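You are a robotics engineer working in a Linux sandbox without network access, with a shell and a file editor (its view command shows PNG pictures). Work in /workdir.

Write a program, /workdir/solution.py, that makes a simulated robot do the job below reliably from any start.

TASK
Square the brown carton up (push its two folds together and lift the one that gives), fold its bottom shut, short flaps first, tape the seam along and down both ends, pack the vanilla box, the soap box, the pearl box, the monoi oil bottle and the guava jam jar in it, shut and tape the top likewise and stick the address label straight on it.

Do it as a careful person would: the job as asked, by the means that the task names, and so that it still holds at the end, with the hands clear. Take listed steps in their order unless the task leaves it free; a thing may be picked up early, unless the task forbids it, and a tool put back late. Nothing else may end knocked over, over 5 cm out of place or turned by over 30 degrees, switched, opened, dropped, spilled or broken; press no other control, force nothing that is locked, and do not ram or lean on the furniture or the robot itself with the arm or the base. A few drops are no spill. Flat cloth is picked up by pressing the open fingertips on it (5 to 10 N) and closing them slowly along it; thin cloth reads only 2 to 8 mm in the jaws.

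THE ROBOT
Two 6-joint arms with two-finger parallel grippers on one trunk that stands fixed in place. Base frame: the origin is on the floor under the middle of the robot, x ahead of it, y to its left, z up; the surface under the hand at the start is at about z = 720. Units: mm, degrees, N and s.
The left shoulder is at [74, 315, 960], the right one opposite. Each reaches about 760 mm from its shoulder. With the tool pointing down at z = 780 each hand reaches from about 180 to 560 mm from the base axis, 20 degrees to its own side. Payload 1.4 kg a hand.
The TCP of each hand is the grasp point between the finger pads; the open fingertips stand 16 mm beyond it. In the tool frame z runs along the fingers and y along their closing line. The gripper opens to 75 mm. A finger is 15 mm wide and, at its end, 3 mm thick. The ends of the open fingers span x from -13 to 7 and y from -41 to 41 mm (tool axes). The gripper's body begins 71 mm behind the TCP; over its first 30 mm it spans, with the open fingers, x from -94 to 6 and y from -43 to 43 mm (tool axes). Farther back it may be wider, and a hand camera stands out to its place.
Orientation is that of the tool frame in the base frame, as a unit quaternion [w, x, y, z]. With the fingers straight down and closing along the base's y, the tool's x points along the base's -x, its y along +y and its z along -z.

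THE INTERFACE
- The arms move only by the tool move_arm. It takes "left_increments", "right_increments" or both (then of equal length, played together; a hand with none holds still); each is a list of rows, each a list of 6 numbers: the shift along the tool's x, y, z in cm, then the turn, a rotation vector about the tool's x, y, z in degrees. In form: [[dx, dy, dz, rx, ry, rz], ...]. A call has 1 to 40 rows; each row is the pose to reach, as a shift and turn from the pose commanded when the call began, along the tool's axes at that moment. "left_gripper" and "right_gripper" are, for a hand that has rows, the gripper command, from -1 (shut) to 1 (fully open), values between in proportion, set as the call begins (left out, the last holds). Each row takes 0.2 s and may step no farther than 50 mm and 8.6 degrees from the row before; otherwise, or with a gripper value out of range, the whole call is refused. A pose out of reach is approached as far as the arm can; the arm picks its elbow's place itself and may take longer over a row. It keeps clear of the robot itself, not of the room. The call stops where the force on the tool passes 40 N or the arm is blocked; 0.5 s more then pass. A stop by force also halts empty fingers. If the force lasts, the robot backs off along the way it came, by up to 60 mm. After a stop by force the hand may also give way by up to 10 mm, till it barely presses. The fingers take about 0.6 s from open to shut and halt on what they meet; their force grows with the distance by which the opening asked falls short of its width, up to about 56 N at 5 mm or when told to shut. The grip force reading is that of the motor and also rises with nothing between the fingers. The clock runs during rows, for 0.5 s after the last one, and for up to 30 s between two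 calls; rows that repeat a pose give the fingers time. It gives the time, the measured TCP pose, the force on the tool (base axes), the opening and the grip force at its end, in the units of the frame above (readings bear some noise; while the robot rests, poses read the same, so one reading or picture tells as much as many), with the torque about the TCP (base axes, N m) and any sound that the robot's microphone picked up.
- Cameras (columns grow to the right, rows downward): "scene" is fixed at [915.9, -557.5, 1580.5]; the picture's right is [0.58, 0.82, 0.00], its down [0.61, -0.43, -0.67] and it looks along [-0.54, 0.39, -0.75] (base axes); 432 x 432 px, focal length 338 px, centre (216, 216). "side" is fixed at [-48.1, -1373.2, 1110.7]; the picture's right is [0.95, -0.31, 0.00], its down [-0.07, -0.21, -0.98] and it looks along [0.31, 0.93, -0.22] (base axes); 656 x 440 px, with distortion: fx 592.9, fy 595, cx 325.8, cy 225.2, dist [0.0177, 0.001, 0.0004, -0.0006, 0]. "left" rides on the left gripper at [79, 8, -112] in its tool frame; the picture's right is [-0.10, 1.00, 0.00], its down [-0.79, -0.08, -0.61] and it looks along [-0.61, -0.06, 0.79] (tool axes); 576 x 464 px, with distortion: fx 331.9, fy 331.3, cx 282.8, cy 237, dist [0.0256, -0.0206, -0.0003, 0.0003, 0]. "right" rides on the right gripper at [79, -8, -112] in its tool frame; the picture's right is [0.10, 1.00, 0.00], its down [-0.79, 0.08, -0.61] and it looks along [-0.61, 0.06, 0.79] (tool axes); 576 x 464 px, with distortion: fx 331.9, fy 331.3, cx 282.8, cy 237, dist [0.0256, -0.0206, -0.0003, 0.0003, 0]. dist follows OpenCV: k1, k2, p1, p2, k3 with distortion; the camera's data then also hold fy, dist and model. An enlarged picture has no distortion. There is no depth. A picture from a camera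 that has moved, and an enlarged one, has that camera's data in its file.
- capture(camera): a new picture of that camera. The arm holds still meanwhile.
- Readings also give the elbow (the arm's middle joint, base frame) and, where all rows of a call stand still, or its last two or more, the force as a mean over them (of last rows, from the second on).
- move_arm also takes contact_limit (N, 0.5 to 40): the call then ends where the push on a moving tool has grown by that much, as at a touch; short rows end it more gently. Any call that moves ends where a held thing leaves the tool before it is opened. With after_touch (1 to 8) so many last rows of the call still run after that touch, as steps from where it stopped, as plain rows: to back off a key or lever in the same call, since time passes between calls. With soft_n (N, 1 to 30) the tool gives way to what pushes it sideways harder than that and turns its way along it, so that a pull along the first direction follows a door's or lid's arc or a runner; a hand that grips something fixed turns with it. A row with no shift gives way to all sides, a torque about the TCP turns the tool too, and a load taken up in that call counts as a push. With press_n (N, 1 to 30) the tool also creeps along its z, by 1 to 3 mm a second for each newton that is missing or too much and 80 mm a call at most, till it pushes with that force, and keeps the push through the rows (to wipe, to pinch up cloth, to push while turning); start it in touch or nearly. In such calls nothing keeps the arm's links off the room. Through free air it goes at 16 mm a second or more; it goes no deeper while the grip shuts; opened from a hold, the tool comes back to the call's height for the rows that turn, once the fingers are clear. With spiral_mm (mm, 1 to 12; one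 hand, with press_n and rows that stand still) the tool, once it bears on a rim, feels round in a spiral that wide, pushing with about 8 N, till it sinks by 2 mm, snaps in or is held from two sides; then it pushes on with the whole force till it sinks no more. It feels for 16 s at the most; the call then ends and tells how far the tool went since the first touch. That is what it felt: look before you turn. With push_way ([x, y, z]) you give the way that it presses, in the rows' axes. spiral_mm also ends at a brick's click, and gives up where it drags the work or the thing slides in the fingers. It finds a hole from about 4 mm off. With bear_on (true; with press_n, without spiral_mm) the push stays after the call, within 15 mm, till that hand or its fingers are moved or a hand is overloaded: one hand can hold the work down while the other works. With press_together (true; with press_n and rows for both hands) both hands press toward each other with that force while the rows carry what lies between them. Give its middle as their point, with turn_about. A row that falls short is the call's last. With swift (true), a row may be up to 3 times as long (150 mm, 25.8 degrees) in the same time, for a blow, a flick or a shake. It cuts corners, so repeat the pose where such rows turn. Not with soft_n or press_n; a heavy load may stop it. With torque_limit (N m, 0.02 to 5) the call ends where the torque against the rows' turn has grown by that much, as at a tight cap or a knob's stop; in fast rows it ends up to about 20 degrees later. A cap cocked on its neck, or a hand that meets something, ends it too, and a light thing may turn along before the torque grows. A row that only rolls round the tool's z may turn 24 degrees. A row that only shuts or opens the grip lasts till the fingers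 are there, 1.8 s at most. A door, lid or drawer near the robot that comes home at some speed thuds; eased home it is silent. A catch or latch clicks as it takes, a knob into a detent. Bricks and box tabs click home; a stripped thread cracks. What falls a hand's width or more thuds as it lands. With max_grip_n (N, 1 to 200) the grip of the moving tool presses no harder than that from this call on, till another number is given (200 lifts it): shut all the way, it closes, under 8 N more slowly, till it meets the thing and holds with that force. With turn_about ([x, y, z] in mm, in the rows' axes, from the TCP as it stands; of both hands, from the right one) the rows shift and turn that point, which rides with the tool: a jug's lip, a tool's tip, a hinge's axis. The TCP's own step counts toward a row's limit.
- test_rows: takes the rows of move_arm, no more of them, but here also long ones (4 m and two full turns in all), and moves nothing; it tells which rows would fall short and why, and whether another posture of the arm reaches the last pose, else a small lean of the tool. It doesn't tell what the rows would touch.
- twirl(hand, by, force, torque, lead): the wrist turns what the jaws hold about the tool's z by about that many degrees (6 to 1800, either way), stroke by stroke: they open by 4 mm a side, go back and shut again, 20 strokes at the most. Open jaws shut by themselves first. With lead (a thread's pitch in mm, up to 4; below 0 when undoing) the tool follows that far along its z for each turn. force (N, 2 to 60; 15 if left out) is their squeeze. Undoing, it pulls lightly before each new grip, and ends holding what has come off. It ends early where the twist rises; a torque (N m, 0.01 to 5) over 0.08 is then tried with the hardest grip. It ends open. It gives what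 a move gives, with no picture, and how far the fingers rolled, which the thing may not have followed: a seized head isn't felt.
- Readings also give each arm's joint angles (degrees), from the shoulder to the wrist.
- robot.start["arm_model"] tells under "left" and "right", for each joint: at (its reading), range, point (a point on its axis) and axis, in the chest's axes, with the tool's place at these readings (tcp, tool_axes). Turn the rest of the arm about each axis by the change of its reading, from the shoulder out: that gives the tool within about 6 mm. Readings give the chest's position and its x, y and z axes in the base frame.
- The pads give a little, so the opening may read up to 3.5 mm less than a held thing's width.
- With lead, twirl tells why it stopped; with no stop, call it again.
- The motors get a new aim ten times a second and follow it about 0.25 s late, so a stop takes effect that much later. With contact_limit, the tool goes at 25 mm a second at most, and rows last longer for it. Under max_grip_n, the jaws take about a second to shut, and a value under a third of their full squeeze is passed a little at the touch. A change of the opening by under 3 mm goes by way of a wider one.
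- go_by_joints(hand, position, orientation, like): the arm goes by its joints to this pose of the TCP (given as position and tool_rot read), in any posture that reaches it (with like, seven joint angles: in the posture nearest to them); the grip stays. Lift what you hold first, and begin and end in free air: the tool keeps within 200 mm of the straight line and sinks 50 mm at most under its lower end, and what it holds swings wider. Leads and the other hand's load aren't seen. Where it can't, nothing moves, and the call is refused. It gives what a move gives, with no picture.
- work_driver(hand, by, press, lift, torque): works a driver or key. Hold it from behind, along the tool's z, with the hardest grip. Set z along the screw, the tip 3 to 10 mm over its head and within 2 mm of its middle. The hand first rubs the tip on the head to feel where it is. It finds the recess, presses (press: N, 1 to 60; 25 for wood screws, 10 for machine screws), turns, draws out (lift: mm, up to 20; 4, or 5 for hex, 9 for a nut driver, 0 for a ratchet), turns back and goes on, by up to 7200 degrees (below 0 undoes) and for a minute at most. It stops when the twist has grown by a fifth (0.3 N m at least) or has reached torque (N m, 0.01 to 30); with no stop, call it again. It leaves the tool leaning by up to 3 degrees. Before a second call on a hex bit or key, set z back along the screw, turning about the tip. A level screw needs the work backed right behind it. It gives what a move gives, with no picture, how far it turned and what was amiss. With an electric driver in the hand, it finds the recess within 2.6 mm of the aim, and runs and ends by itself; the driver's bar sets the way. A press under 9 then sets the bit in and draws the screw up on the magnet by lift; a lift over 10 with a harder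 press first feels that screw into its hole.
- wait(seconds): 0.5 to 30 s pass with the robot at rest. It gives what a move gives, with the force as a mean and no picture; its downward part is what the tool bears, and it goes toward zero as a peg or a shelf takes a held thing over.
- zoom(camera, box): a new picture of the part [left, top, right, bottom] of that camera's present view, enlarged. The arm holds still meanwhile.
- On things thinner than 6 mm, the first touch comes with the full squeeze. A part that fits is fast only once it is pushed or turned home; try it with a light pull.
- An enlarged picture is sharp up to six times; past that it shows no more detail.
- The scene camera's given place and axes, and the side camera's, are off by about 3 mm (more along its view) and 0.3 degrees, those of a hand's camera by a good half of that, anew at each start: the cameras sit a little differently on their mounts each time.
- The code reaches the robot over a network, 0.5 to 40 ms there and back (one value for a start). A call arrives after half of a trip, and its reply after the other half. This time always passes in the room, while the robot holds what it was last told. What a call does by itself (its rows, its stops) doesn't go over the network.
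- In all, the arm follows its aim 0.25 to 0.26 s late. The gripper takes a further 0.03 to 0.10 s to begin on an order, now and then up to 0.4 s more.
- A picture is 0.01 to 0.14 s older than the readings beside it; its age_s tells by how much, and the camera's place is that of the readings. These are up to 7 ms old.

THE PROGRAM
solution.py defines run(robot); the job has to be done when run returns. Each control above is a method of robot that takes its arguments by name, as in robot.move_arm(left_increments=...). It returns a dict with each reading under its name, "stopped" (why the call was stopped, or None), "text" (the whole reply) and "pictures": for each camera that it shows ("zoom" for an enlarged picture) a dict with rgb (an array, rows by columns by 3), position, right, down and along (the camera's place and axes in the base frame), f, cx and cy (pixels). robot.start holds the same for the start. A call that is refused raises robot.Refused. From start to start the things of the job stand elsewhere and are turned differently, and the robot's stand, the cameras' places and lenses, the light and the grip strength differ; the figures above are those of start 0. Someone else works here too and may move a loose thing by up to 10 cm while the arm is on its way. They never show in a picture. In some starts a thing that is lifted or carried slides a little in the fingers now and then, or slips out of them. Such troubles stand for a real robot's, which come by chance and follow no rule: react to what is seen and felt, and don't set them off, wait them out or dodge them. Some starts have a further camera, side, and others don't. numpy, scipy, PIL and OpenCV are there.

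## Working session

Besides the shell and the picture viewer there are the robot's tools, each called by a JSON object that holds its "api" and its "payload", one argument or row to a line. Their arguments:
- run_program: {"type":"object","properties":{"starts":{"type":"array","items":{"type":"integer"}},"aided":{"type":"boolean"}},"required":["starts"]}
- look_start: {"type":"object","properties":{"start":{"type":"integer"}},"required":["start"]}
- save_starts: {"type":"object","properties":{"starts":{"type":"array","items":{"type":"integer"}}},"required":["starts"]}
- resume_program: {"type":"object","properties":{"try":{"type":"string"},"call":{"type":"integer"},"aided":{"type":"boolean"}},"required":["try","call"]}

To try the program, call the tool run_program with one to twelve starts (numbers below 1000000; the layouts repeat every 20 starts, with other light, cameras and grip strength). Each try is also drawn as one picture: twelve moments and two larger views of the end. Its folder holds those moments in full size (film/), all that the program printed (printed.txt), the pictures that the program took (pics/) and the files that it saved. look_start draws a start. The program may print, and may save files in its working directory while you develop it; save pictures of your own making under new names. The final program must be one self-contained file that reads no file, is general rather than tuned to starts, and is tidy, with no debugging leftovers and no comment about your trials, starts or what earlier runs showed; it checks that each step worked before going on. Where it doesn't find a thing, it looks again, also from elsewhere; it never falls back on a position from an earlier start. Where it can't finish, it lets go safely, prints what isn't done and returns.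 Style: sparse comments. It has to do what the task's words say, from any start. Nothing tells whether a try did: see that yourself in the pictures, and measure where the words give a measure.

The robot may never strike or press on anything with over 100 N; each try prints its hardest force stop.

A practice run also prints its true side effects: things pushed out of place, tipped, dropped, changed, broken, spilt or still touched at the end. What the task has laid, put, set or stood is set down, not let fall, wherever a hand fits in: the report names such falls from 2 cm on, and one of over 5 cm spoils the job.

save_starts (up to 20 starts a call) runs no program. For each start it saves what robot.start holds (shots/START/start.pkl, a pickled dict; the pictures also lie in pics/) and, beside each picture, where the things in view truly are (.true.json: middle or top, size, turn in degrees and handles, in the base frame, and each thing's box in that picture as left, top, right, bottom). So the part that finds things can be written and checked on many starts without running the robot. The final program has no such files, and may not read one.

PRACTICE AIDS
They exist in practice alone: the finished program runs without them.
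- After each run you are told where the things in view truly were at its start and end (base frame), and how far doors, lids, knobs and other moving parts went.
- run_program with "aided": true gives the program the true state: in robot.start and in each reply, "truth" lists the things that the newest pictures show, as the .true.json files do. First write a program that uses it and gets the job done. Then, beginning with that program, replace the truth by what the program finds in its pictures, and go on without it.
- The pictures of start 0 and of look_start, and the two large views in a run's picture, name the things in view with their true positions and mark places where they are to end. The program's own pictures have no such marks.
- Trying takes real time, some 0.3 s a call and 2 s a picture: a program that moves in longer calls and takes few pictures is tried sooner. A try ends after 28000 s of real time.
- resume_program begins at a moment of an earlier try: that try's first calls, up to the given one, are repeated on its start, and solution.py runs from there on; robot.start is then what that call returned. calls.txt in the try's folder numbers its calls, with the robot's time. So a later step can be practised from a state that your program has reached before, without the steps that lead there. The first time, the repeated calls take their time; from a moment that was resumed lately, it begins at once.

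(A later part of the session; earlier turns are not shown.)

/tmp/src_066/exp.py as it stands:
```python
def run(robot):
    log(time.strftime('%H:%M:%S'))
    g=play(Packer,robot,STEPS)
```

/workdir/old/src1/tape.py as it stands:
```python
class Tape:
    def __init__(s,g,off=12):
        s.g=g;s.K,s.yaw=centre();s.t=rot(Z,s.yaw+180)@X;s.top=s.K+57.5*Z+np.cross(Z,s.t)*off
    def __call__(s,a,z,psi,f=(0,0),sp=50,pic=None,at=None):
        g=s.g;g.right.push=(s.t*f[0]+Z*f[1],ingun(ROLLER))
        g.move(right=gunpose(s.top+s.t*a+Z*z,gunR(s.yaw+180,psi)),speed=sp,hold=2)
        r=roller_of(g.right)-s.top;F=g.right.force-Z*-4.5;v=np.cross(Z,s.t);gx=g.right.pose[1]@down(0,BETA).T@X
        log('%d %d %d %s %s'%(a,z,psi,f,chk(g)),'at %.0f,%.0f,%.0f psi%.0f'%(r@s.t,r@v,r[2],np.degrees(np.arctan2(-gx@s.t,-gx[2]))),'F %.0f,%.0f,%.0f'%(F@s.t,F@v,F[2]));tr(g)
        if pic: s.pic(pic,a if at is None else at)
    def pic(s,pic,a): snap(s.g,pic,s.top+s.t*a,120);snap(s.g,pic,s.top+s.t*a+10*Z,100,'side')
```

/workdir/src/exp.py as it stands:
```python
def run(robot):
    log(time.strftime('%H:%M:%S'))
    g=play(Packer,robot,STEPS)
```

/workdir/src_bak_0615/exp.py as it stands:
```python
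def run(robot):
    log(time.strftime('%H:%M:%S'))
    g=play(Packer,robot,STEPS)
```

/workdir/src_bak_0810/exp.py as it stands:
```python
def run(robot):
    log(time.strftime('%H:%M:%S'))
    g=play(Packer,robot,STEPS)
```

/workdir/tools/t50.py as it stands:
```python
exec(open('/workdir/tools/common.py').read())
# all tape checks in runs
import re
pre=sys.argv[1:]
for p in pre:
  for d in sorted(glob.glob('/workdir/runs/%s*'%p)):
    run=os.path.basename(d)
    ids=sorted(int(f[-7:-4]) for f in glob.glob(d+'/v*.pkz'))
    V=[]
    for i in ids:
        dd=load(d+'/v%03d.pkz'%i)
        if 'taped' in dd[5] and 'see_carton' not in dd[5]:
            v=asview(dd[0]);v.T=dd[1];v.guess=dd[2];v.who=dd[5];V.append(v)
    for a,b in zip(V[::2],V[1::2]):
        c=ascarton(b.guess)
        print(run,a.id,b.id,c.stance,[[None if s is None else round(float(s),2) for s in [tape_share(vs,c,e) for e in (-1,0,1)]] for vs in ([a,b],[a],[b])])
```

```bash
cd /workdir && f(){ sed -n "/== ck$2/,/== ck$3/p" runs/079_start$1/log.txt; }; f 101 11 12 | grep "SAW\|shut_long\|GUN\|  ! \|crease_long l" | grep -v settle | cut -c1-125 | head -34; echo; f 103 11 12 | grep "SAW\|shut_long\|GUN\|  ! \|tape/roll" | grep -v settle | sed 's/ F[-0-9,]*//g' | cut -c1-135 | head -36; python3 tools/t50.py 079 | awk '{print $1,$2,$5,$6,$7}' | grep -v "1.0, 1.0, \(1.0\|None\)"
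```

```text
  SAW v104 87 upright [392.7 -50.4  12.4] w87 2,88,1,88 90,90,90,90 off 1 
m472 t861 seal/crease_long l e-3,0,-8 F2,-1,8 L87 r e1,0,-4 F3,0,1  brow=412,-130,777,-168,90 btf=90 ltf=90 rtf=90 guav=401,-
m481 t891 seal/crease_long l e-1,-1,-2 F2,-2,-1 r e0,2,-2 F-2,1,-2  btf=53 ftf=53
  SAW v107 69/67/66 upright [389.8 -43.   12.2] w88 53,89,56,88 90,90,90,90 off 6 
  GUN v108 True T[147,4,69 b1] R[148,-5,68]
m498 t921 tape/shut_long l e-1,1,3 F-2,5,0 T[149,9,25 b0] R[150,0,24] 
m501 t923 tape/shut_long l e1,0,0 F0,1,2 T[149,10,25 b0] R[150,0,24] 
m502 t925 tape/shut_long l e-2,0,-7 F0,-1,4 T[149,10,24 b0] R[150,1,24] btf=65 ftf=69
m503 t926 tape/shut_long l e-6,3,-11 F0,0,9 T[149,10,24 b0] R[150,0,24] btf=82 ftf=86
m504 t927 tape/shut_long l e-4,1,-6 F1,0,13 T[149,10,24 b0] R[150,0,24] btf=90 ftf=90
  ! 931.0 ['heard: rip']
  ! 932.8 ['heard: rip']
  ! 937.4 ['heard: rip']
  ! 938.6 ['heard: rip']
  ! 949.4 ['heard: rip, rip, rip']
  ! 957.0 ['heard: rip']
  ! 964.5 ['heard: rip']
  ! 968.7 ['heard: snap, rip, snap']
  SAW v109 94 upright [390.3 -43.   12.6] w88 90,90,90,90 90,90,90,90 off 1 
  SAW v114 85/85 upright [389.5 -43.1  12.4] w88 91,90,88,90 90,90,90,90 off 1 
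  GUN v115 False T[144,14,69 b1] R[143,1,74]
  SAW v118 76/76 upright [389.6 -43.3  12.6] w89 90,90,88,90 90,90,90,90 off 0 
  GUN v119 False T[143,8,66 b1] R[142,-2,72]
  SAW v122 75/75 upright [389.5 -43.3  12.5] w89 90,90,87,90 90,90,90,90 off 0 
  GUN v123 True T[147,11,65 b1] R[147,2,65]
m601 t1104 tape/shut_long l e0,2,2 F-1,3,0 T[152,10,24 b-1] R[153,0,24] 
m604 t1107 tape/shut_long l e1,1,0 F1,-1,0 T[152,9,24 b-1] R[153,0,24] 
m605 t1108 tape/shut_long l e0,1,1 F0,-1,1 T[153,9,24 b-1] R[153,0,24] 
m606 t1109 tape/shut_long l e0,1,1 F0,0,1 T[153,9,24 b-1] R[153,-1,24] 
m607 t1110 tape/shut_long l e-6,2,-6 F0,0,13 T[153,9,24 b-1] R[154,-1,24] 
  ! 1114.5 ['heard: rip']
  ! 1116.2 ['heard: rip']
  ! 1120.8 ['heard: rip']
  ! 1121.9 ['heard: rip']

  SAW v109 5/45/43/18/52/64/11/65/84 upright [ 487.8 -201.9  -23.5] w88 1,82,-9,88 90,90,90,90 off 100 
  SAW v112 92 upright [ 489.9 -201.4  -23.5] w89 0,85,-7,91 90,90,90,90 off 2 
  SAW v117 24/79/92 upright [ 475.6 -223.6  -17.7] w90 52,84,15,91 90,90,90,90 off 31 
  SAW v119 98/98 upright [ 474.8 -224.5  -17.4] w90 53,86,14,90 90,90,90,90 off 1 
  GUN v120 True T[143,2,82 b0] R[141,0,86]
m553 t1003 tape/roll r e0,1,6 w22 T[156,7,27 b-1] R[155,2,30] 
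  SAW v123 94 upright [ 476.4 -223.2  -18. ] w89 53,87,16,91 90,90,90,90 off 2 
  SAW v126 95/93 upright [ 472.9 -224.9  -18.6] w90 51,87,53,91 90,90,90,90 off 4 
  GUN v127 True T[145,2,75 b0] R[142,2,78]
m601 t1103 tape/roll r e-1,2,3 w21 T[153,4,24 b-2] R[151,1,27] 
m604 t1106 tape/shut_long l e1,1,5 T[156,1,24 b-2] R[152,-2,25] 
m606 t1108 tape/shut_long l e0,0,0 T[155,1,24 b-2] R[153,-2,26] 
m607 t1109 tape/shut_long l e-4,2,-6 T[155,1,24 b-2] R[153,-2,26] btf=67 ftf=71
m608 t1110 tape/shut_long l e-6,5,-13 L80 T[155,1,24 b-2] R[153,-2,26] btf=88 ftf=90
m609 t1112 tape/shut_long l e-3,0,-3 L99 T[155,1,24 b-2] R[153,-2,26] btf=90
m610 t1114 tape/roll l e-3,0,-3 L99 r e2,-1,-10 w21 T[139,2,-55 b-2] R[137,0,-52] 
  ! 1115.5 ['heard: rip']
m611 t1115 tape/roll l e3,-1,-4 L100 r e0,1,-8 w21 T[139,2,-52 b-2] R[131,2,-50] 
  ! 1117.3 ['heard: rip']
m612 t1117 tape/roll l e3,-1,-4 L100 r e1,-1,-9 w21 T[139,0,-14 b-2] R[132,0,-12] 
m613 t1119 tape/roll l e0,-2,-4 L100 r e2,-2,-5 w21 T[116,0,13 b-2] R[115,-1,14] 
m614 t1120 tape/roll l e0,-2,-4 L100 r e3,-2,2 w21 T[114,2,12 b-2] R[114,1,14] 
  ! 1122.1 ['heard: rip']
m615 t1122 tape/roll l e0,-2,-4 L100 r e3,-2,-1 w21 T[114,4,12 b-3] R[113,0,11] 
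  ! 1123.2 ['heard: rip']
m616 t1123 tape/roll l e0,-2,-4 L100 r e3,-1,-2 w21 T[85,2,11 b-2] R[81,-1,10] 
  ! 1125.4 ['heard: rip']
  ! 1133.4 ['heard: rip, rip, rip']
m619 t1133 tape/roll r e2,0,-1 w21 T[-60,4,12 b-2] R[-62,0,10] 
  ! 1146.3 ['heard: rip']
m624 t1146 tape/roll l e-11,11,-5 L89 r e3,-2,-2 w21 T[-93,1,12 b-1] R[-94,-3,11] 
  ! 1147.5 ['heard: rip']
m625 t1147 tape/roll l e-11,11,-5 L89 r e4,-3,-2 w21 T[-107,-2,13 b0] R[-109,-6,11] 
m626 t1148 tape/roll l e-11,11,-5 L89 r e5,-3,-2 w21 T[-110,-2,12 b1] R[-111,-5,11] 
m627 t1151 tape/roll l e-11,11,-5 L89 r e2,0,1 w21 T[-141,3,-10 b6] R[-144,0,-11] 
m628 t1152 tape/roll l e-11,11,-4 L89 r e-1,1,-3 w21 T[-138,5,-14 b6] R[-140,0,-16] 
079_start101 110 [[0.67, 1.0, None],
079_start108 67 [[1.0, 0.96, None],
```

```bash
cd /workdir && ls && wc -l src/*.py && cat b.sh && ls runs | tail -15
```

```text
__pycache__
b.sh
l.sh
old
pics
runs
shots
solution.py
src
src_bak_0615
src_bak_0810
start0
tools
view
    68 src/body.py
     1 src/cal_dev.py
   158 src/carton.py
   182 src/core.py
   114 src/dev.py
     3 src/exp.py
   115 src/eyes.py
   395 src/fold.py
    27 src/job.py
   352 src/motion.py
   310 src/pack.py
   205 src/see.py
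   312 src/tape.py
   176 src/things.py
   223 src/work.py
  2641 total
#!/bin/bash
cd /workdir; cat src/{core,body,motion,see,carton,eyes}.py $(for f in things work fold tape pack job; do ls src/$f.py 2>/dev/null; done) src/dev.py ${@:-src/exp.py} > solution.py; python3 -m py_compile solution.py
078_start92
078_start94
078_start95
079_start100
079_start101
079_start102
079_start103
079_start104
079_start105
079_start106
079_start107
079_start108
079_start109
079_start110
079_start111
```

```bash
cd /workdir && cat src/tape.py
```

```text
# Shutting the long flaps and taping the seam

ROLLER = vec(141.5, -50.5, 29)
GUN_GRASP = vec(-47, -17, 24)
NOSE_DOWN = np.array([[0, 1, 0], [0, 0, -1], [-1, 0, 0]], float)
WALL = HALF_A + CARD / 2 + 12
# The roller's way: along the seam, above the top, and the gun's lean. Leaning more at the far end, the gun's side
# plate would meet the edge; leaning less at the near end, its blade cuts the tape.
OVER_END = (145, 72, 24)
FAR_WALL = ((152, 24, 20), (147, -42, 13), (WALL, -42, 13), (WALL, -26, 14), (WALL, -11, 17))
FAR_EDGE = ((142, 4, 22), (134, 20, 26), (116, 20, 28))
NEAR_EDGE = ((-122, 20, 37), (-143, 15, 43), (-144, -11, 48), (-WALL, -11, 48))
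NEAR_WALL = ((-WALL, -48, 52),)
CUT = ((-WALL, -48, 44), (-138, -48, 36), (-141, -48, 28))
AWAY = ((-165, -40, 30), (-165, 40, 30))
SEAM_START, HALFWAY, PAST_PIN, SEAM_END = (109, 12, 28), (77, 12, 22), (-62, 12, 32), (-112, 12, 34)
HOLDING = 13
# For the sake of reach, the gun may be skewed and banked a little at the near and the far end
TWISTS = ((0, 0), (5, 0), (0, -7), (5, -7), (9, -7)), ((0, 0), (-5, 0), (-5, 7))


def gun_grasp(place, slant):
    origin, R = standing(place)
    return origin + R @ GUN_GRASP, R @ down(0, slant)


def gun_hold(slant):
    return relative(gun_grasp(0 * X, slant), standing(0 * X))


def roller_pose(carton, hold, twists, a, height, lean):
    (near_skew, near_bank), (far_skew, far_bank) = twists
    skew, bank = np.interp(a, (-120, 120), (near_skew, far_skew)), np.interp(a, (-135, -115, 115, 135), (near_bank, 0, 0, far_bank))
    return carrying(hold, carton.top(a, 0, height), rz(carton.yaw + skew) @ rx(bank) @ ry(-lean) @ NOSE_DOWN, ROLLER)


def straddle_pose(carton, turn, pitch, height):
    """The open fingers, one on each long flap."""
    return tip(carton.top(-40, 0, height), down(carton.yaw + turn, pitch), vec(6, 0, 16))


def pin_pose(carton, turn, pitch, height):
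    return tip(carton.top(50, 48, height), down(carton.yaw + turn, pitch), CORNER)


def tape_share(views, carton, end):
    """How much of the seam (0) or of the wall at one end (-1, 1) is redder along its middle than beside it; None if it is not seen."""
    spots = [(end * (WALL - 12), -depth) for depth in range(12, 36, 4)] if end else [(a, 0) for a in range(-108, 109, 9)]
    points = np.array([[carton.top(a, b, height) for b in (-9, 9, -42, 42)] for a, height in spots])
    normal, redder = (end * rz(carton.yaw) @ X if end else Z), []
    for view in views:
        if unit(view.p - points[0, 0]) @ normal > 0.2:
            colours = view.at(cv2.GaussianBlur(np.float32(view.rgb), (0, 0), 1.5), points)
            # Glare adds white, which leaves this difference as it is
            red = np.log(np.maximum(colours[..., 0] - colours[..., 1], 0) + 8)
            redder.append(np.where(view.at(view.clear, points).all(1), red[:, :2].max(1) - red[:, 2:].mean(1), -np.inf))
    redder = np.max(redder + [np.full(len(spots), -np.inf)], 0)
    seen = np.isfinite(redder)
    return (redder[seen] > 0.08).mean() if seen.mean() > 0.4 else None


class Taper(Folder):
    def plan_roller(self, carton, hold):
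        """The gun's twists at both ends, and the room that they leave."""
        def score(rows, twist):
            path = [roller_pose(carton, hold, (twist, twist), *at) for at in rows]
            return self.room({"right": path}, 22, alone=True, held=balls)

        balls = KINDS["tape gun"].balls(hold)
        ends = (SEAM_END,) + NEAR_EDGE[1:3] + NEAR_WALL + CUT[-1:] + AWAY, (OVER_END,) + FAR_WALL[:2] + FAR_EDGE[:1]
        plans = [self.choose(lambda twist: score(rows, twist), twists, enough=22, cost=lambda twist: 0.6 * abs(twist[0]) + abs(twist[1]))
                 for rows, twists in zip(ends, TWISTS)]
        twists = [plan[0][0] for plan in plans]
        return twists, min(room for _, room in plans) - 0.3 * np.abs(twists).sum()

    def plan_slant(self, carton):
        def score(slant):
            yield self.plan_roller(carton, gun_hold(slant))[1]
            yield self.gun_room(carton, slant) + 10

        return self.choose(score, (34, 28, 22, 40), enough=22)

    def plan_beside(self, carton, pose, width, rows, *ranges):
        """How the left hand is best held on the carton while the gun goes through these rows."""
        def score(*option):
            yield self.room({"left": [pose(carton, *option, 90)]}, width, alone=True) + 10
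            yield 2 * self.room_to_push("left", pose(carton, *option, 0), (-HOLDING * Z, TIP))
            yield self.room({"left": [pose(carton, *option, height) for height in (0, 25) for _ in rows], "right": guns * 2},
                            {"left": width, "right": 22}, held=KINDS["tape gun"].balls(hold))

        hold = gun_hold(34)
        twists = self.plan_roller(carton, hold)[0]
        guns = [roller_pose(carton, hold, twists, *at) for at in rows]
        return self.choose(score, *ranges, enough=22)

    def plan_straddle(self, carton):
        return self.plan_beside(carton, straddle_pose, 60, (HALFWAY,), (0, -10, -20, 15, -30), (50, 55, 45))

    def plan_pin(self, carton):
        return self.plan_beside(carton, pin_pose, 0, (PAST_PIN,) + CUT[-1:] + AWAY, (-90, -70, -50), (38, 46, 28))

    def gun_room(self, carton, slant):
        pose = gun_grasp(self.places["tape gun"], slant)
        path = [pose, hover(pose), shifted(pose, 100 * Z)]
        return self.room({"right": path}, 50, ("carton", "table", "tape gun"), True, [carton.bulk()])

    def tape_room(self, carton):
        carton = carton.moved(flaps=carton.flaps * [[0], [1]] + [[90], [0]])
        yield self.plan_slant(carton)[1]
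        yield self.plan_flaps(carton, False)[1] + 8
        yield self.plan_straddle(carton)[1]
        yield self.plan_pin(carton)[1] + 16

    def fold_long(self, side, option, start, weight=0.0):
        """Folds a long flap. The other hand pushes against that, and the carton goes where it yields; or it presses down."""
        carton, other = self.carton, self.arm[OTHER[side]]
        angles = [start] + [angle for angle in (10, 20, 31, 43, 56, 72, 90) if angle > min(start + 5, 80)]
        for before, angle in zip(angles, angles[1:]):
            normal = carton.on_flap(flap_of(carton, side, False), (before + angle) / 2, 0)[1]
            if not weight and before < 50:
                self.carton = slid(carton, b=other.miss @ rz(carton.yaw)[:, 1])
            self.arm[side].push = -6.5 * normal, TIP
            other.push = (3 if weight else 6.5) * normal * vec(1, 1, 0) - weight * Z, TIP
            moved = self.move(**{side: flap_pose(self.carton, side, False, option, angle), other.side: other.aim}, speed=80, hold=1)
            lag = (self.arm[side].miss - other.miss * (not weight)) @ normal
            if not moved or (angle < 60 and not -33 < lag < 22):
                return False
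        return True

    def crease_long(self, first):
        """Folds the long flaps one after the other and holds them; let go, they spring back only halfway."""
        def angle(side):
            return self.carton.flaps[0, flap_of(self.carton, side, False)]

        second = OTHER[first]
        options = self.come_to_flaps(False, {first: LONG_REACH, second: 35 if angle(second) < 20 else 10})
        folded = self.fold_long(first, options[first], angle(first))
        if folded:
            self.relax(second)
            self.arm[first].push = -12 * Z, TIP
            self.move(**{first: self.arm[first].aim, second: [flap_pose(self.carton, second, False, options[second], angle(second), *at)
                                                              for at in ((35, 14), (LONG_REACH, 14), (LONG_REACH, 0))]}, speed=80)
            folded = self.fold_long(second, options[second], angle(second), 14)
        if folded:
            self.wait(20)
        self.relax()
        if not folded:
            self.move(**{side: shifted(arm.aim, 35 * Z) for side, arm in self.arm.items()}, speed=80)
        way = ((75, 66, 4), (55, 70, 8), (35, 74, 20), (20, 74, 60)) if folded else ((20, 105, 30), (10, 95, 60))
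        self.move(**{side: [flap_pose(self.carton, side, False, options[side], *at) for at in way] for side in SIGN}, speed=80)
        self.carton.flaps[0, ::2] = 53 if folded else 15
        self.note_carton(self.carton)
        if not folded:
            self.see_carton("left", "right", loose=(1.5, 25, 4))

    def see_gun(self):
        """Looks how the gun lies in the hand, and tells whether that is about as it should."""
        gun = self.right
        gun.held = NOTHING
        view = self.shoot("left")
        hold, quality = find_gun(view, gun.pose, gun.hold)
        if quality > 0.2:
            gun.hold = hold
        gun.held = KINDS["tape gun"].balls(gun.hold)
        return quality > 0.2

    def take_gun(self):
        slant = self.plan_slant(self.carton)[0][0]
        taken = self.pick("right", "tape gun", lambda place: gun_grasp(place, slant), 50, 22, 200)
        if not (taken or self.gun_fell):
            self.gun_rest = self.places["tape gun"]
        return taken

    def find_fallen_gun(self):
        self.gun_fell = True
        self.home("left")
        self.find_dropped("right", "tape gun")

    def return_gun(self):
        for _ in range(8):
            try:
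                if self.right.load or self.take_gun():
                    return self.put("right", "tape gun", self.gun_rest, 50)
            except Slipped:
                self.find_fallen_gun()
        raise Trouble("the tape gun is not put back")

    def fetch_gun(self):
        """Brings the gun to the far end of the seam, before the camera of the left hand; gives its twists."""
        def plan():
            twists, room = self.plan_roller(self.carton, self.right.hold)
            watching = shifted(straddle_pose(self.carton, -15, 52, 95), 15 * self.carton.outward(2))
            return {"left": watching, "right": roller_pose(self.carton, self.right.hold, twists, *OVER_END)}, room

        for _ in range(8):
            try:
                if not self.take_gun():
                    continue
                room = self.approach(plan, {"left": 75, "right": None}, loose=(1.5, 14, 4))
                if self.see_gun() and self.plan_roller(self.carton, self.right.hold)[1] > min(room, 6) - 8:
                    return self.plan_roller(self.carton, self.right.hold)[0]
                self.put("right", "tape gun", self.gun_rest, 50)
            except Slipped:
                self.find_fallen_gun()
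        raise Trouble("the tape gun does not stay in the hand")

    def shut_long(self, straddle):
        """Presses both long flaps down with the left hand and tells whether they are shut."""
        sprung = self.carton.flaps[0, ::2].min() < 70
        self.go("left", straddle_pose(self.carton, *straddle, 55), speed=80)
        self.settle("left")
        for height, width, weight in ((38, 75, 0), (25, 75, 5), (12, 64, 9), (0, 50, HOLDING)):
            self.left.push = -weight * Z * (sprung or height == 0), TIP
            self.go("left", straddle_pose(self.carton, *straddle, height), width, speed=35, hold=1)
        self.carton.flaps[0] = 90
        return abs(self.left.miss[2] + 2) < 9

    def tape(self):
        """Runs the tape up the far wall, along the seam and down the near wall, while the left hand keeps the carton still."""
        def roller():
            p, R = gun.pose
            return (p + R @ point - self.carton.top(0, 0, -rise)) @ rz(self.carton.yaw)

        def roll(rows, onward=0, weight=0, against=0):
            gun.push = rz(self.carton.yaw) @ vec(onward, 0, -weight), point
            if self.left.push:
                self.left.push = rz(self.carton.yaw) @ vec(against, 0, -HOLDING), TIP
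            self.move(self.left.aim if self.left.push else None,
                      [shifted(roller_pose(self.carton, gun.hold, twists, *row), -rise * Z) for row in rows], speed=50, turn=20, hold=1)

        gun, twists, rise = self.right, self.fetch_gun(), 0
        point, straddle = gun.hold[0] + gun.hold[1] @ ROLLER, self.plan_straddle(self.carton)[0]
        roll(FAR_WALL[:1])
        self.settle("right")
        if not (self.carton.shutting and self.shut_long(straddle)):
            return
        roll(FAR_WALL[1:3])
        roll(FAR_WALL[2:3], -5, against=3)
        sag = np.clip(FAR_WALL[2][1] - roller()[2], -5, 12)
        roll([(a, height + sag, lean) for a, height, lean in FAR_WALL[3:]], -5, against=3)
        self.carton = slid(self.carton, np.clip(roller()[0] + 1.5 - WALL, -15, 15))
        for inward in (0, 12, 24):
            roll(FAR_EDGE, -0.5)
            a = FAR_EDGE[-1][0] + np.clip(SEAM_START[0] - roller()[0], -20, 5) - inward
            roll([(a, 18, SEAM_START[2]), (a, *SEAM_START[1:])], -0.5)
            roll([(a, *SEAM_START[1:])], -1, 8)
            if roller()[2] > 1:
                break
        roll([HALFWAY], -1.5, 9, 1)
        self.relax("left")
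        self.go("left", [straddle_pose(self.carton, *straddle, 20), shifted(straddle_pose(self.carton, *straddle, 50), rz(self.carton.yaw) @ vec(-30, 130, 0))])
        self.home("left")
        roll([PAST_PIN], -1, 8)
        pin = self.plan_pin(self.carton)[0]
        self.travel("left", pin_pose(self.carton, *pin, 45), 0)
        self.go("left", pin_pose(self.carton, *pin, 0), speed=50)
        self.left.push, a = (-HOLDING * Z, TIP), SEAM_END[0] + 14
        for part in (1, 0.8, 0):
            roll([(a, *SEAM_END[1:])], 0, 7)
            a += part * np.clip(SEAM_END[0] - roller()[0], -20, 5)
        # Resting on the top, the roller shows how much higher it truly is than reckoned
        rise = np.clip(SEAM_END[1] - 1 - roller()[2], -3, 12)
        for outward in (0, 10, 20):
            roll([(a - outward, height, lean) for a, height, lean in NEAR_EDGE[:-1]])
            if roller()[2] < -4:
                break
        roll(NEAR_EDGE[-1:])
        roll(NEAR_EDGE[-1:], 5, 0.5, -4)
        roll(NEAR_WALL, 5, 1, -4)
        roll(CUT, 5.5, 1, -4)
        roll(AWAY)

    def to_taping(self):
        self.bring(self.tape_room, self.edge_range(430, 90), (-140, -110, -170, -80, -200, -50, -230), (5, 0, 10, -5, 15, -10, 20),
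                   lift=15 * (self.carton.stance == "legs"), enough=20)

    def taped(self):
        """Whether tape shows along the seam and down both ends."""
        self.home()
        if not self.carton.shutting:
            return False
        shut, sprung = (self.carton.moved(flaps=np.array([[angle, 90, angle, 90], self.carton.flaps[1]])) for angle in (90, 53))
        self.note_carton(shut)
        self.see_carton(loose=(1.5, 1, 4), others=[sprung])
        carton = self.carton
        if carton.flaps[0, ::2].mean() < 75:
            return False
        views = [self.look("right", carton.top(-70, 0, -20), 330, 0, 22), self.zoom(carton.top(0, 0, -20), 190)]
        shares = [tape_share(views, carton, end) for end in (-1, 0, 1)]
        return all(share is None or share > 0.7 for share in shares)

    def seal(self):
        for first in ("left", "right") * 3:
            if not self.carton.shutting:
                self.crease_long(first)
            if not self.carton.shutting:
                continue
            fell = False
            try:
                self.tape()
            except Slipped:
                fell = True
            self.relax()
            self.go("left", shifted(self.left.pose, 60 * Z))
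            if fell:
                self.find_fallen_gun()
            self.return_gun()
            if self.taped():
                return
        raise Trouble("the seam is not taped from end to end")
```

```bash
cd /workdir && cat src/work.py
```

```text
# Keeping track of the carton and the things

FOUND = 0.33
STATIONS = ((340, 0, 0), (330, -55, 28), (330, 45, 20), (430, -25, -10), (300, 40, -10), (380, -30, 38), (260, -80, 10))
SKIN = np.array(list(itertools.product(np.linspace(-1, 1, 9), (0,), np.linspace(-1, 1, 4))))


def offset(a, b, period=360):
    """How far two places are apart, a degree counting as 2 mm."""
    return max(np.linalg.norm((a - b)[:2]), 2 * abs(wrap(a[2] - b[2], period)) if period else 0)


def hover(pose):
    """A pose above a grasp from which the hand's camera sees the thing."""
    return shifted(backed(pose, 55), 50 * Z)


class Bench(Looker):
    def __init__(self, robot):
        super().__init__(robot)
        self.carton = self.edge = self.gun_rest = None
        self.places, self.gun_fell = {}, False

    def note_carton(self, carton):
        self.carton = carton
        self.blocks["carton"] = [carton.bulk()]

    def note(self, name, place):
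        for form in forms(name):
            self.places.pop(form, None)
            self.blocks.pop(form, None)
        self.places[name] = place
        self.blocks[name] = KINDS[name].blocks(place)

    def free(self, carton):
        """How far the carton is from the other things and, with a little overhang, from the table's edge."""
        points = np.vstack([centre + (SKIN * half) @ R.T for centre, R, half in carton.blocks()])
        foot = points[points[:, 2] < TABLE + 12, 0].min() - self.edge
        return min(self.distance(np.column_stack([points, np.full(len(points), 3)]), ("carton",)), foot + 40)

    def match_carton(self, views, guesses, loose):
        """The carton in these views, or None; the first guess is the likeliest."""
        def fit(start, *reaches):
            return fit_carton(views, start, (0.2, 0.2, 0.2) if start.walls < 5 else loose, reaches)

        def best():
            return max(fits, key=lambda found: support(views, found[0]))

        fits = [fit(guesses[0], 16, 9, 5, 3)]
        if fits[0][1] < 0.75:
            fits += [fit(rough_carton(views, guess, (130, 130, 36)), 12, 7, 5, 3) for guess in guesses]
        if best()[0].walls > 5 and (max(loose) > 10 or (best()[1] < 0.75 and max(loose) > 1)):
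            fits.append(fit(scan_angles(views, best()[0]), 7, 5, 3))
        carton, share, doubt = best()
        return carton if share > (0.6 if offset(carton.place, guesses[0].place) < 12 else 0.72) and doubt < 1.5 else None

    def see_carton(self, *hands, loose=(1.5, 6, 4), others=(), just_seen=False):
        """Finds the carton anew, if need be from elsewhere; tells how far it was from where it was thought to be."""
        guess = self.carton
        middle = guess.bulk()[0]
        views = [self.zoom(middle, 290)] + [self.shoot(side) for side in hands if not self.arm[side].laden]
        carton, went = self.match_carton(views, [guess, *others], loose), 0
        if carton is None and just_seen and support(views, guess, within=5) >= 0:
            return 0
        for turn in (0, 35, -35):
            if carton is None:
                views = [self.look(side, middle, 430, turn, 10) for side, arm in self.arm.items() if not len(arm.held)]
                self.home()
                carton, went = self.match_carton([self.zoom(middle, 350)] + views, [guess, *others], loose), 100
        if carton is None:
            raise Trouble("the carton is not to be found")
        self.note_carton(carton)
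        return max(offset(carton.place, guess.place), went)

    def approach(self, plan, width=0, **options):
        """Takes the hands to the poses that the plan gives first, till the carton is still where the plan had it."""
        for attempt in range(5):
            goals, choice = plan()
            self.arrive(goals, width)
            if self.see_carton(*goals, just_seen=attempt > 0, **options) < 18:
                return choice
        raise Trouble("the carton does not stay in its place")

    def search(self, side, names, around, span, views):
        """Notes where these things are, and looks from elsewhere for those that the views don't show."""
        stations = [(dx, turn) for turn in (0, 40, -40) for dx in (-0.45, 0.45)]
        names = list(names)
        while True:
            for name in list(names):
                finds = {form: find(views, form, around, (*span, 180)) for form in (forms(name) if name in self.places else [name])}
                form = max(finds, key=lambda form: finds[form][1])
                place, quality = finds[form]
                twins = [n for n in self.places if n != name and n in self.blocks and offset(self.places[n], place, 0) < 28]
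                if quality > FOUND and not twins:
                    self.note(form, place)
                    names.remove(name)
            if not names:
                return
            if not stations:
                raise Trouble("not to be found: " + ", ".join(names))
            dx, turn = stations.pop(0)
            views = views[-1:] + [self.look(side, vec(around[0] + dx * span[0], around[1], TABLE + 30), 380, turn, 0)]

    def see_thing(self, side, name):
        """Looks for a thing from where the hand is, then from elsewhere; True if it was about where it was thought to be."""
        arm, guess, period = self.arm[side], self.places[name], KINDS[name].period
        aim, width, view = arm.aim, arm.width, self.shoot(side)
        place, quality = find([view], name, guess, (21, 21, 16))
        if quality < FOUND + 0.1:
            self.search(side, [name], guess, (150, 150), [view, self.zoom(vec(*guess[:2], TABLE + 30), 220)])
            if name not in self.places or offset(self.places[name], guess, period) > 20:
                return False
            if offset(self.places[name], place, period) > 10:
                place = self.places[name]
            self.arrive({side: aim}, width)
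        self.note(name, vec(*place[:2], guess[2] + (period and wrap(place[2] - guess[2], period))))
        return offset(place, guess, period) < 30

    def pick(self, side, name, grasp, opening, width, force):
        """Tries to take hold of a thing, by the grasp for its place, and to lift it a little."""
        arm, kind = self.arm[side], KINDS[name]
        self.arrive({side: hover(grasp(self.places[name]))}, opening)
        if not self.see_thing(side, name):
            return False
        place = self.places[name]
        pose = grasp(place)
        self.go(side, [shifted(backed(pose, 15), 35 * Z), shifted(pose, 25 * Z)], speed=100)
        self.settle(side)
        self.go(side, pose, speed=50)
        if np.linalg.norm(arm.miss) < 16:
            self.settle(side)
        arm.hold = relative(arm.pose, standing(place + wrap(heading(arm.pose[1][:, 1]) - place[2], 90) * Z))
        if abs(self.grip(side, 0, force) - width + 1.5) > 5:
            self.grip(side, opening)
            self.go(side, [shifted(pose, 45 * Z), hover(pose)])
            return False
        arm.thing, arm.load, arm.held = name, (kind.weight * Z, arm.hold[0] + arm.hold[1] @ kind.middle), kind.balls(arm.hold)
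        del self.blocks[name]
        self.go(side, shifted(pose, 40 * Z), speed=60)
        self.go(side, shifted(pose, 100 * Z), speed=100)
        twisted = arm.width > arm.gripped + 3
        if twisted:
            self.put(side, name, place, opening)
        return not twisted

    def find_dropped(self, side, name):
        arm = self.arm[side]
        p, R = arm.pose
        under = (p + R @ arm.hold[0]) * [1, 1, 0]
        self.relax(side)
        self.let_go(side, 60)
        self.go(side, shifted(arm.aim, 50 * Z))
        self.blocks[name] = [(under + TABLE * Z, np.eye(3), vec(1, 1, 0) * KINDS[name].size[0] / 2 + 70 * Z)]
        views = [self.look(side, under + (TABLE + 30) * Z, 380), self.zoom(under + (TABLE + 30) * Z, 320)]
        self.search(side, [name], under, (250, 250), views)

    def let_go(self, side, opening):
        self.grip(side, opening)
        self.arm[side].load, self.arm[side].held = None, NOTHING

    def lower(self, side, pose):
        """Sets down what the hand holds, from just above this pose; False if it is held up on the way."""
        arm = self.arm[side]
        self.settle(side)
        load, arm.load = arm.load, None
        self.go(side, shifted(pose, -1.5 * Z), speed=35, hold=1)
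        arm.load = load
        return arm.pose[0][2] < pose[0][2] + 10

    def put(self, side, name, place, opening):
        pose = carrying(self.arm[side].hold, *standing(place))
        self.arrive({side: shifted(pose, 100 * Z)})
        self.go(side, shifted(pose, 20 * Z), speed=100)
        self.lower(side, pose)
        self.let_go(side, opening)
        self.note(name, place)
        self.go(side, [shifted(pose, 45 * Z), hover(pose)], speed=100)

    def calibrate_arms(self):
        """Looks at the flat carton from several sides with each hand, which shows how far the readings are off."""
        for _ in range(3):
            middle = self.carton.floor(0, -85, 10)
            self.scene_error = np.zeros(6)
            views = [self.zoom(middle, 290)]
            for side, s in SIGN.items():
                views += [self.look(side, middle + 70 * s * Y * (turn < 0), far, s * turn, pitch) for far, turn, pitch in STATIONS]
                self.home(side)
            moved = self.see_carton()
            sightings = [(view, (view.p, view.R), locate_camera(view, self.carton)) for view in views]
            sightings = [sighting for sighting in sightings if sighting[2] is not None]
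            if moved < 18 and all(sum(view.name == side for view, _, _ in sightings) >= 4 for side in SIGN):
                cal, self.scene_error, carton = calibrate(sightings, self.carton)
                self.note_carton(carton)
                for side, arm in self.arm.items():
                    q = arm.motor(*arm.aim)
                    arm.cal = cal[side]
                    arm.aim = true_pose(side, q, 0, arm.cal)
                return [view for view, _, _ in sightings]
        raise Trouble("the hands' cameras do not show the carton clearly")

    def survey(self):
        self.blocks["unknown"] = [(vec(500, 0, TABLE + 40), np.eye(3), vec(400, 700, 42))]
        wholes = [self.masked(self.scene)]
        self.home()
        wholes.insert(0, self.zoom(vec(450, 0, TABLE), 3000))
        self.edge = table_edge(wholes)
        self.note_carton(rough_carton(wholes, Carton((self.edge + 170, 70, 0)), (110, 220, 36)))
        foot = vec(self.edge + 390, self.carton.floor(0, -60, 0)[1], 0)
        self.blocks["poster"] = poster_blocks(foot - 25 * X)
        self.see_carton()
        views = self.calibrate_arms()
        self.edge = table_edge(wholes + views, self.carton.bulk())
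        self.blocks["poster"] = poster_blocks(poster_foot(views, foot))
        for side, names, across in (("left", ["label", "guava jam jar", "monoi oil bottle", "soap box", "pearl box"], 370),
                                    ("right", ["tape gun", "vanilla box"], -400)):
            around = vec(self.edge + 210, foot[1] + across, 0)
            views = [self.look(side, around + vec(dx, 0, TABLE + 30), 400, 0, -5) for dx in (-100, 70)]
            self.home(side)
            self.search(side, names, around, (220, 260), [self.zoom(around + (TABLE + 30) * Z, 300)] + views)
        del self.blocks["unknown"]
        self.gun_rest = self.places["tape gun"]
```

```bash
cd /workdir && cat src/eyes.py && sed -n '/def fold_short/,$p' src/fold.py && cat src/job.py
```

```text
# Cameras and calibration

HAND_SHAPES = (np.array([(7, 0, 16), (-13, 0, 16), (7, 3, 16), (-13, 3, 16), (7, 10, -20), (7, 0, -62), (7, 28, -62), (-60, 0, -35),
                         (-60, 14, -35), (-100, 0, -55), (-100, 28, -62)], float), corners((vec(-44, 0, -80), np.eye(3), vec(54, 46, 20))))
CAL_SPREAD = vec(0.5, 0.5, 0.5, 2.2, 0.9, 1.4, 12, 12, 12, 0.5, 0.7, 1.7, 1.7, 1.7, 0.2, 0.2, 0.2)


def camera_pose(side, q, lag, mount, cal):
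    p, R = true_pose(side, q, lag, cal)
    return p + R @ (mount[0] + cal[11:14]), R @ from_rotvec(cal[14:]) @ mount[1]


class Looker(Mover):
    def __init__(self, robot):
        super().__init__(robot)
        self.scene = View(robot.start["pictures"]["scene"], "scene")
        self.scene_error = np.zeros(6)
        self.mount = {}
        for side in SIGN:
            view, (p, R) = View(robot.start["pictures"][side], side), pose_of(robot.start, side)
            self.mount[side] = R.T @ (view.p - p), R.T @ view.R
            self.homes[side] = home_pose(side, max((0, 17, 35, 55), key=lambda swing: self.in_sight(side, swing) - swing / 1000))

    def in_sight(self, side, swing):
        """How much of the room in which the carton stands the scene camera sees past a resting arm."""
        view = View(self.robot.start["pictures"]["scene"], "scene")
        view.hide_balls(self.arm[side].balls(home_pose(side, swing), 75))
        return view.at(view.clear, np.mgrid[230:561:33, -220:161:38, 730:921:38].reshape(3, -1).T).mean()

    def masked(self, view):
        for side, arm in self.arm.items():
            if side == view.name:
                p, R = arm.pose
                for shape in (HAND_SHAPES[0] + arm.width / 2 * Y, (HAND_SHAPES[0] + arm.width / 2 * Y) * [1, -1, 1], HAND_SHAPES[1]):
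                    view.hide(p + shape @ R.T, 9)
                view.hide_balls(placed(arm.held, p, R))
            else:
                view.hide_balls(arm.balls())
        return view

    def zoom(self, point, radius):
        """An enlarged picture of the scene camera, about that point."""
        whole = self.scene
        half = np.clip(radius * whole.scale(point), whole.size[1] / 12, whole.size[1] / 2) * whole.size / whole.size[1]
        middle = np.clip(whole.project(point), half, whole.size - half)
        box = [int(round(v)) for v in (*(middle - half), *(middle + half))]
        view = View(self.robot.zoom(camera="scene", box=box)["pictures"]["zoom"], "scene")
        view.p, view.R = nudged((view.p, view.R), self.scene_error)
        return self.masked(view)

    def shoot(self, side):
        arm = self.arm[side]
        view = View(self.robot.capture(camera=side)["pictures"][side], side)
        view.state = arm.q, arm.lag, self.mount[side]
        view.p, view.R = camera_pose(side, *view.state, arm.cal)
        return self.masked(view)

    def facing(self, side, point, R, distance):
        """The pose with these axes from which the hand's camera has the point just above the fingers."""
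        offset, axes = self.mount[side]
        return point - R @ (offset + distance * unit(axes @ vec(0, -0.3, 1))), R

    def lookout(self, side, point, distance, turn=0, pitch=5):
        way = heading(point - base(side)) + turn

        def pose(extra, lean, far):
            return self.facing(side, point, down(way + extra, pitch + lean), distance + far)

        def score(*option):
            return self.room({side: [pose(*option)]}, 75, (), True)

        return pose(*self.choose(score, (0, -20, 20, -40, 40, -65, 65), (0, -12, 12, 25, -25), (0, -40, 50, 100, 160), enough=45,
                                 cost=lambda extra, lean, far: 0.1 * abs(extra) + 0.2 * abs(lean) + 0.05 * abs(far))[0])

    def look(self, side, point, distance=300, turn=0, pitch=5):
        self.arrive({side: self.lookout(side, point, distance, turn, pitch)}, 75)
        return self.shoot(side)


def locate_camera(view, carton):
    """Puts the camera where the carton's edges say; gives the information on its pose, or None."""
    blocks, pose, x = carton.blocks(), (view.p, view.R), np.zeros(6)
    hand = view.name in SIGN
    for reach in (60, 40, 24, 14, 8, 4, 3, 3) if hand else (12, 6, 4, 3, 3):
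        edges = Edges(view, blocks, spacing=8).match(reach)
        if len(edges.uv) < 40:
            return None
        x, H = solve(lambda x: edges.miss(blocks, nudged(pose, x)), edges.weight, x, np.zeros(6),
                     vec(9, 9, 9, 3, 3, 3) / (1 if hand else 3), max(reach / 3, 1.0))
        view.p, view.R = nudged(pose, x)
    return H if edges.hits(1.5)[edges.outer].mean() > 0.5 else None


def calibrate(sightings, carton):
    """Fits both arms, the scene camera and the carton's place to where each picture of it was truly taken from."""
    noise = np.diag(vec(0.9, 0.9, 0.9, 0.17, 0.17, 0.17) ** 2)
    whiten = [np.linalg.cholesky(np.linalg.inv(np.linalg.inv(H + 1e-6 * np.eye(6)) + noise * (view.name in SIGN))).T
              for view, _, H in sightings]
    spread = np.r_[CAL_SPREAD, CAL_SPREAD, 3.5, 3.5, 3.5, 0.3, 0.3, 0.3, 30, 30, 5]
    rest = {side: joints(side, vec(350, 270 * s, 800), down())[0] for side, s in SIGN.items()}

    def miss(x):
        cal, turn, out = {"left": x[:17], "right": x[17:34]}, rz(x[42]), []
        for (view, given, _), W in zip(sightings, whiten):
            model = camera_pose(view.name, *view.state, cal[view.name]) if view.name in SIGN else nudged(given, x[34:40])
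            seen = carton.centre + vec(*x[40:42], 0) + turn @ (view.p - carton.centre), turn @ view.R
            out.append(W @ difference(model, seen))
        return np.concatenate(out + [(true_pose(side, q, 0, cal[side])[0] - forward(side, q)[0]) / 2 for side, q in rest.items()])

    x = np.zeros(43)
    for soft in (30, 8, 3):
        x, _ = solve(miss, np.full(len(miss(x)), soft ** 2), x, np.zeros(43), spread, soft, 2)
    return {"left": x[:17], "right": x[17:34]}, x[34:40], carton.moved(carton.place + x[40:])
    def fold_short(self):
        """Folds both short flaps, then bends each well into the carton while the other is held, so that they stay down."""
        def press(**plans):
            for side, (angles, reach, force) in plans.items():
                self.arm[side].push = -force * self.carton.on_flap(flap_of(self.carton, side, True), angles[-1], 0)[1], TIP
            self.move(**{side: [flap_pose(self.carton, side, True, options[side], angle, reach) for angle in angles]
                         for side, (angles, reach, _) in plans.items()}, speed=80, hold=1)

        def rest(side):
            return self.carton.flaps[0, flap_of(self.carton, side, True)]

        for attempt in range(4):
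            options = self.come_to_flaps(True, {"left": 66, "right": 66})
            for angle in (15, 40, 65, 90):
                if angle > min(map(rest, SIGN)):
                    press(**{side: ([max(angle - k, rest(side)) for k in (10, 0)], 64, 4.5 * (angle > rest(side) + 10)) for side in SIGN})
            for side in SIGN:
                if rest(side) < 87:
                    press(**{side: ([100], 66, 3), OTHER[side]: ([104], 48, 5)})
                    press(**{side: ([115, 130, 145, 153 + 3 * attempt], 66, 3)})
                    self.wait(12)
                    press(**{side: ([130, 110], 60, 1)})
            self.relax()
            self.move(**{side: [flap_pose(self.carton, side, True, options[side], angle, 55, gap) for angle, gap in ((95, 8), (70, 25), (40, 55))]
                         for side in SIGN}, speed=80)
            self.carton.flaps[0, 1::2] = 92
            self.see_carton("left", "right", loose=(4, 20, 4))
            if rest("left") > 86.5 - 2 * attempt and rest("right") > 81 - 2 * attempt:
                return
        raise Trouble("the short flaps do not stay down")

    def drag_path(self, place, k, way, pitch, along):
        return [pinch_pose(self.carton.moved(self.carton.place + (place - self.carton.place) * u), k, way, pitch, along, up)
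                for u, up in ((0, 0), (0, 45), (0.25, 20), (0.5, 20), (0.75, 20), (1, 45), (1, 0))]

    def plan_drag(self, place):
        """The best way to take the carton there by a long flap."""
        ways = [way for way in (0, 180) if abs(wrap((self.carton.yaw + place[2]) / 2 + way)) < 110]
        return self.choose(lambda side, *option: self.room({side: self.drag_path(place, *option)}, 40, alone=True),
                           SIGN, (0, 2), ways, (30, 15, 45), (0, -50, 50), cost=lambda side, k, way, pitch, along: 0.05 * abs(pitch - 30) + 0.06 * abs(along))

    def drag(self, place, lift):
        def plan():
            side, *option = self.plan_drag(place)[0]
            self.home(OTHER[side])
            return {side: pinch_pose(self.carton, *option, 75)}, (side, option)

        side, option = self.approach(plan, 50)
        path = self.drag_path(place, *option)
        self.go(side, path[1])
        self.settle(side)
        self.go(side, path[0], speed=60)
        if self.grip(side, 0, 25) > 1:
            self.go(side, [shifted(path[0], lift * Z)] + [shifted(pose, (lift - 20) * Z) for pose in path[2:5]] + [shifted(path[6], lift * Z)], speed=70, turn=25)
            self.go(side, shifted(path[6], -Z), speed=35, hold=1)
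            self.note_carton(self.carton.moved(place))
        self.grip(side, 50)
        self.go(side, shifted(self.arm[side].aim, 55 * Z))
        self.see_carton(side)

    def step_toward(self, goal):
        """The goal, or a place on the way to it, to which the carton can be taken in one go."""
        def place(part, dx, dy):
            return self.carton.place + (goal - self.carton.place) * part + vec(dx, dy, 0)

        def score(*option):
            for u in (1, 0.75, 0.5, 0.25):
                yield self.free(self.carton.moved(self.carton.place + (place(*option) - self.carton.place) * u)) + 6
            yield self.plan_drag(place(*option))[1]

        parts = (1, 0.5) if abs(goal[2] - self.carton.yaw) < 100 else (0.5,)
        return place(*self.choose(score, parts, (0, -30, 30), (0, -50, 50), enough=8, cost=lambda part, dx, dy: 6 * (1 - part) + 0.2 * np.hypot(dx, dy) * part ** 2)[0])

    def bring(self, suits, *ranges, lift=15, enough=12):
        """Moves the open carton till it stands where it suits what comes next."""
        def score(*place):
            yield self.free(self.carton.moved(place)) + enough - 12
            yield from suits(self.carton.moved(place))

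        goal, room = self.choose(score, *ranges, enough=enough)
        for attempt in range(6):
            if all(part > min(room, enough) * (0.75 - 0.1 * attempt) - 1 for part in suits(self.carton)) or offset(self.carton.place, vec(*goal)) < 8:
                return
            self.drag(self.step_toward(vec(*goal)), lift)
        raise Trouble("the carton cannot be brought to its place")


STAGES = (
    ("squaring the carton", ("survey", "square")),
    ("folding its bottom shut", ("stand_up", "fold_short")),
    ("taping the bottom", ("to_taping", "seal")),
    ("packing", ("turn_over", "pack_all")),
    ("shutting the top", ("to_short", "fold_short")),
    ("taping the top", ("to_taping", "seal")),
    ("labelling", ("to_label", "label")),
)


def run(robot):
    packer = Packer(robot)
    for k, (_, steps) in enumerate(STAGES):
        try:
            for step in steps:
                getattr(packer, step)()
        except (Trouble, robot.Refused) as trouble:
            print("Stopped: %s. Not done: %s." % (trouble, ", ".join(what for what, _ in STAGES[k:])))
            try:
                packer.give_up()
            except (Trouble, robot.Refused) as trouble:
                print("The hands are not clear: %s." % trouble)
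            return
    print("The parcel is packed, taped and labelled.")
```

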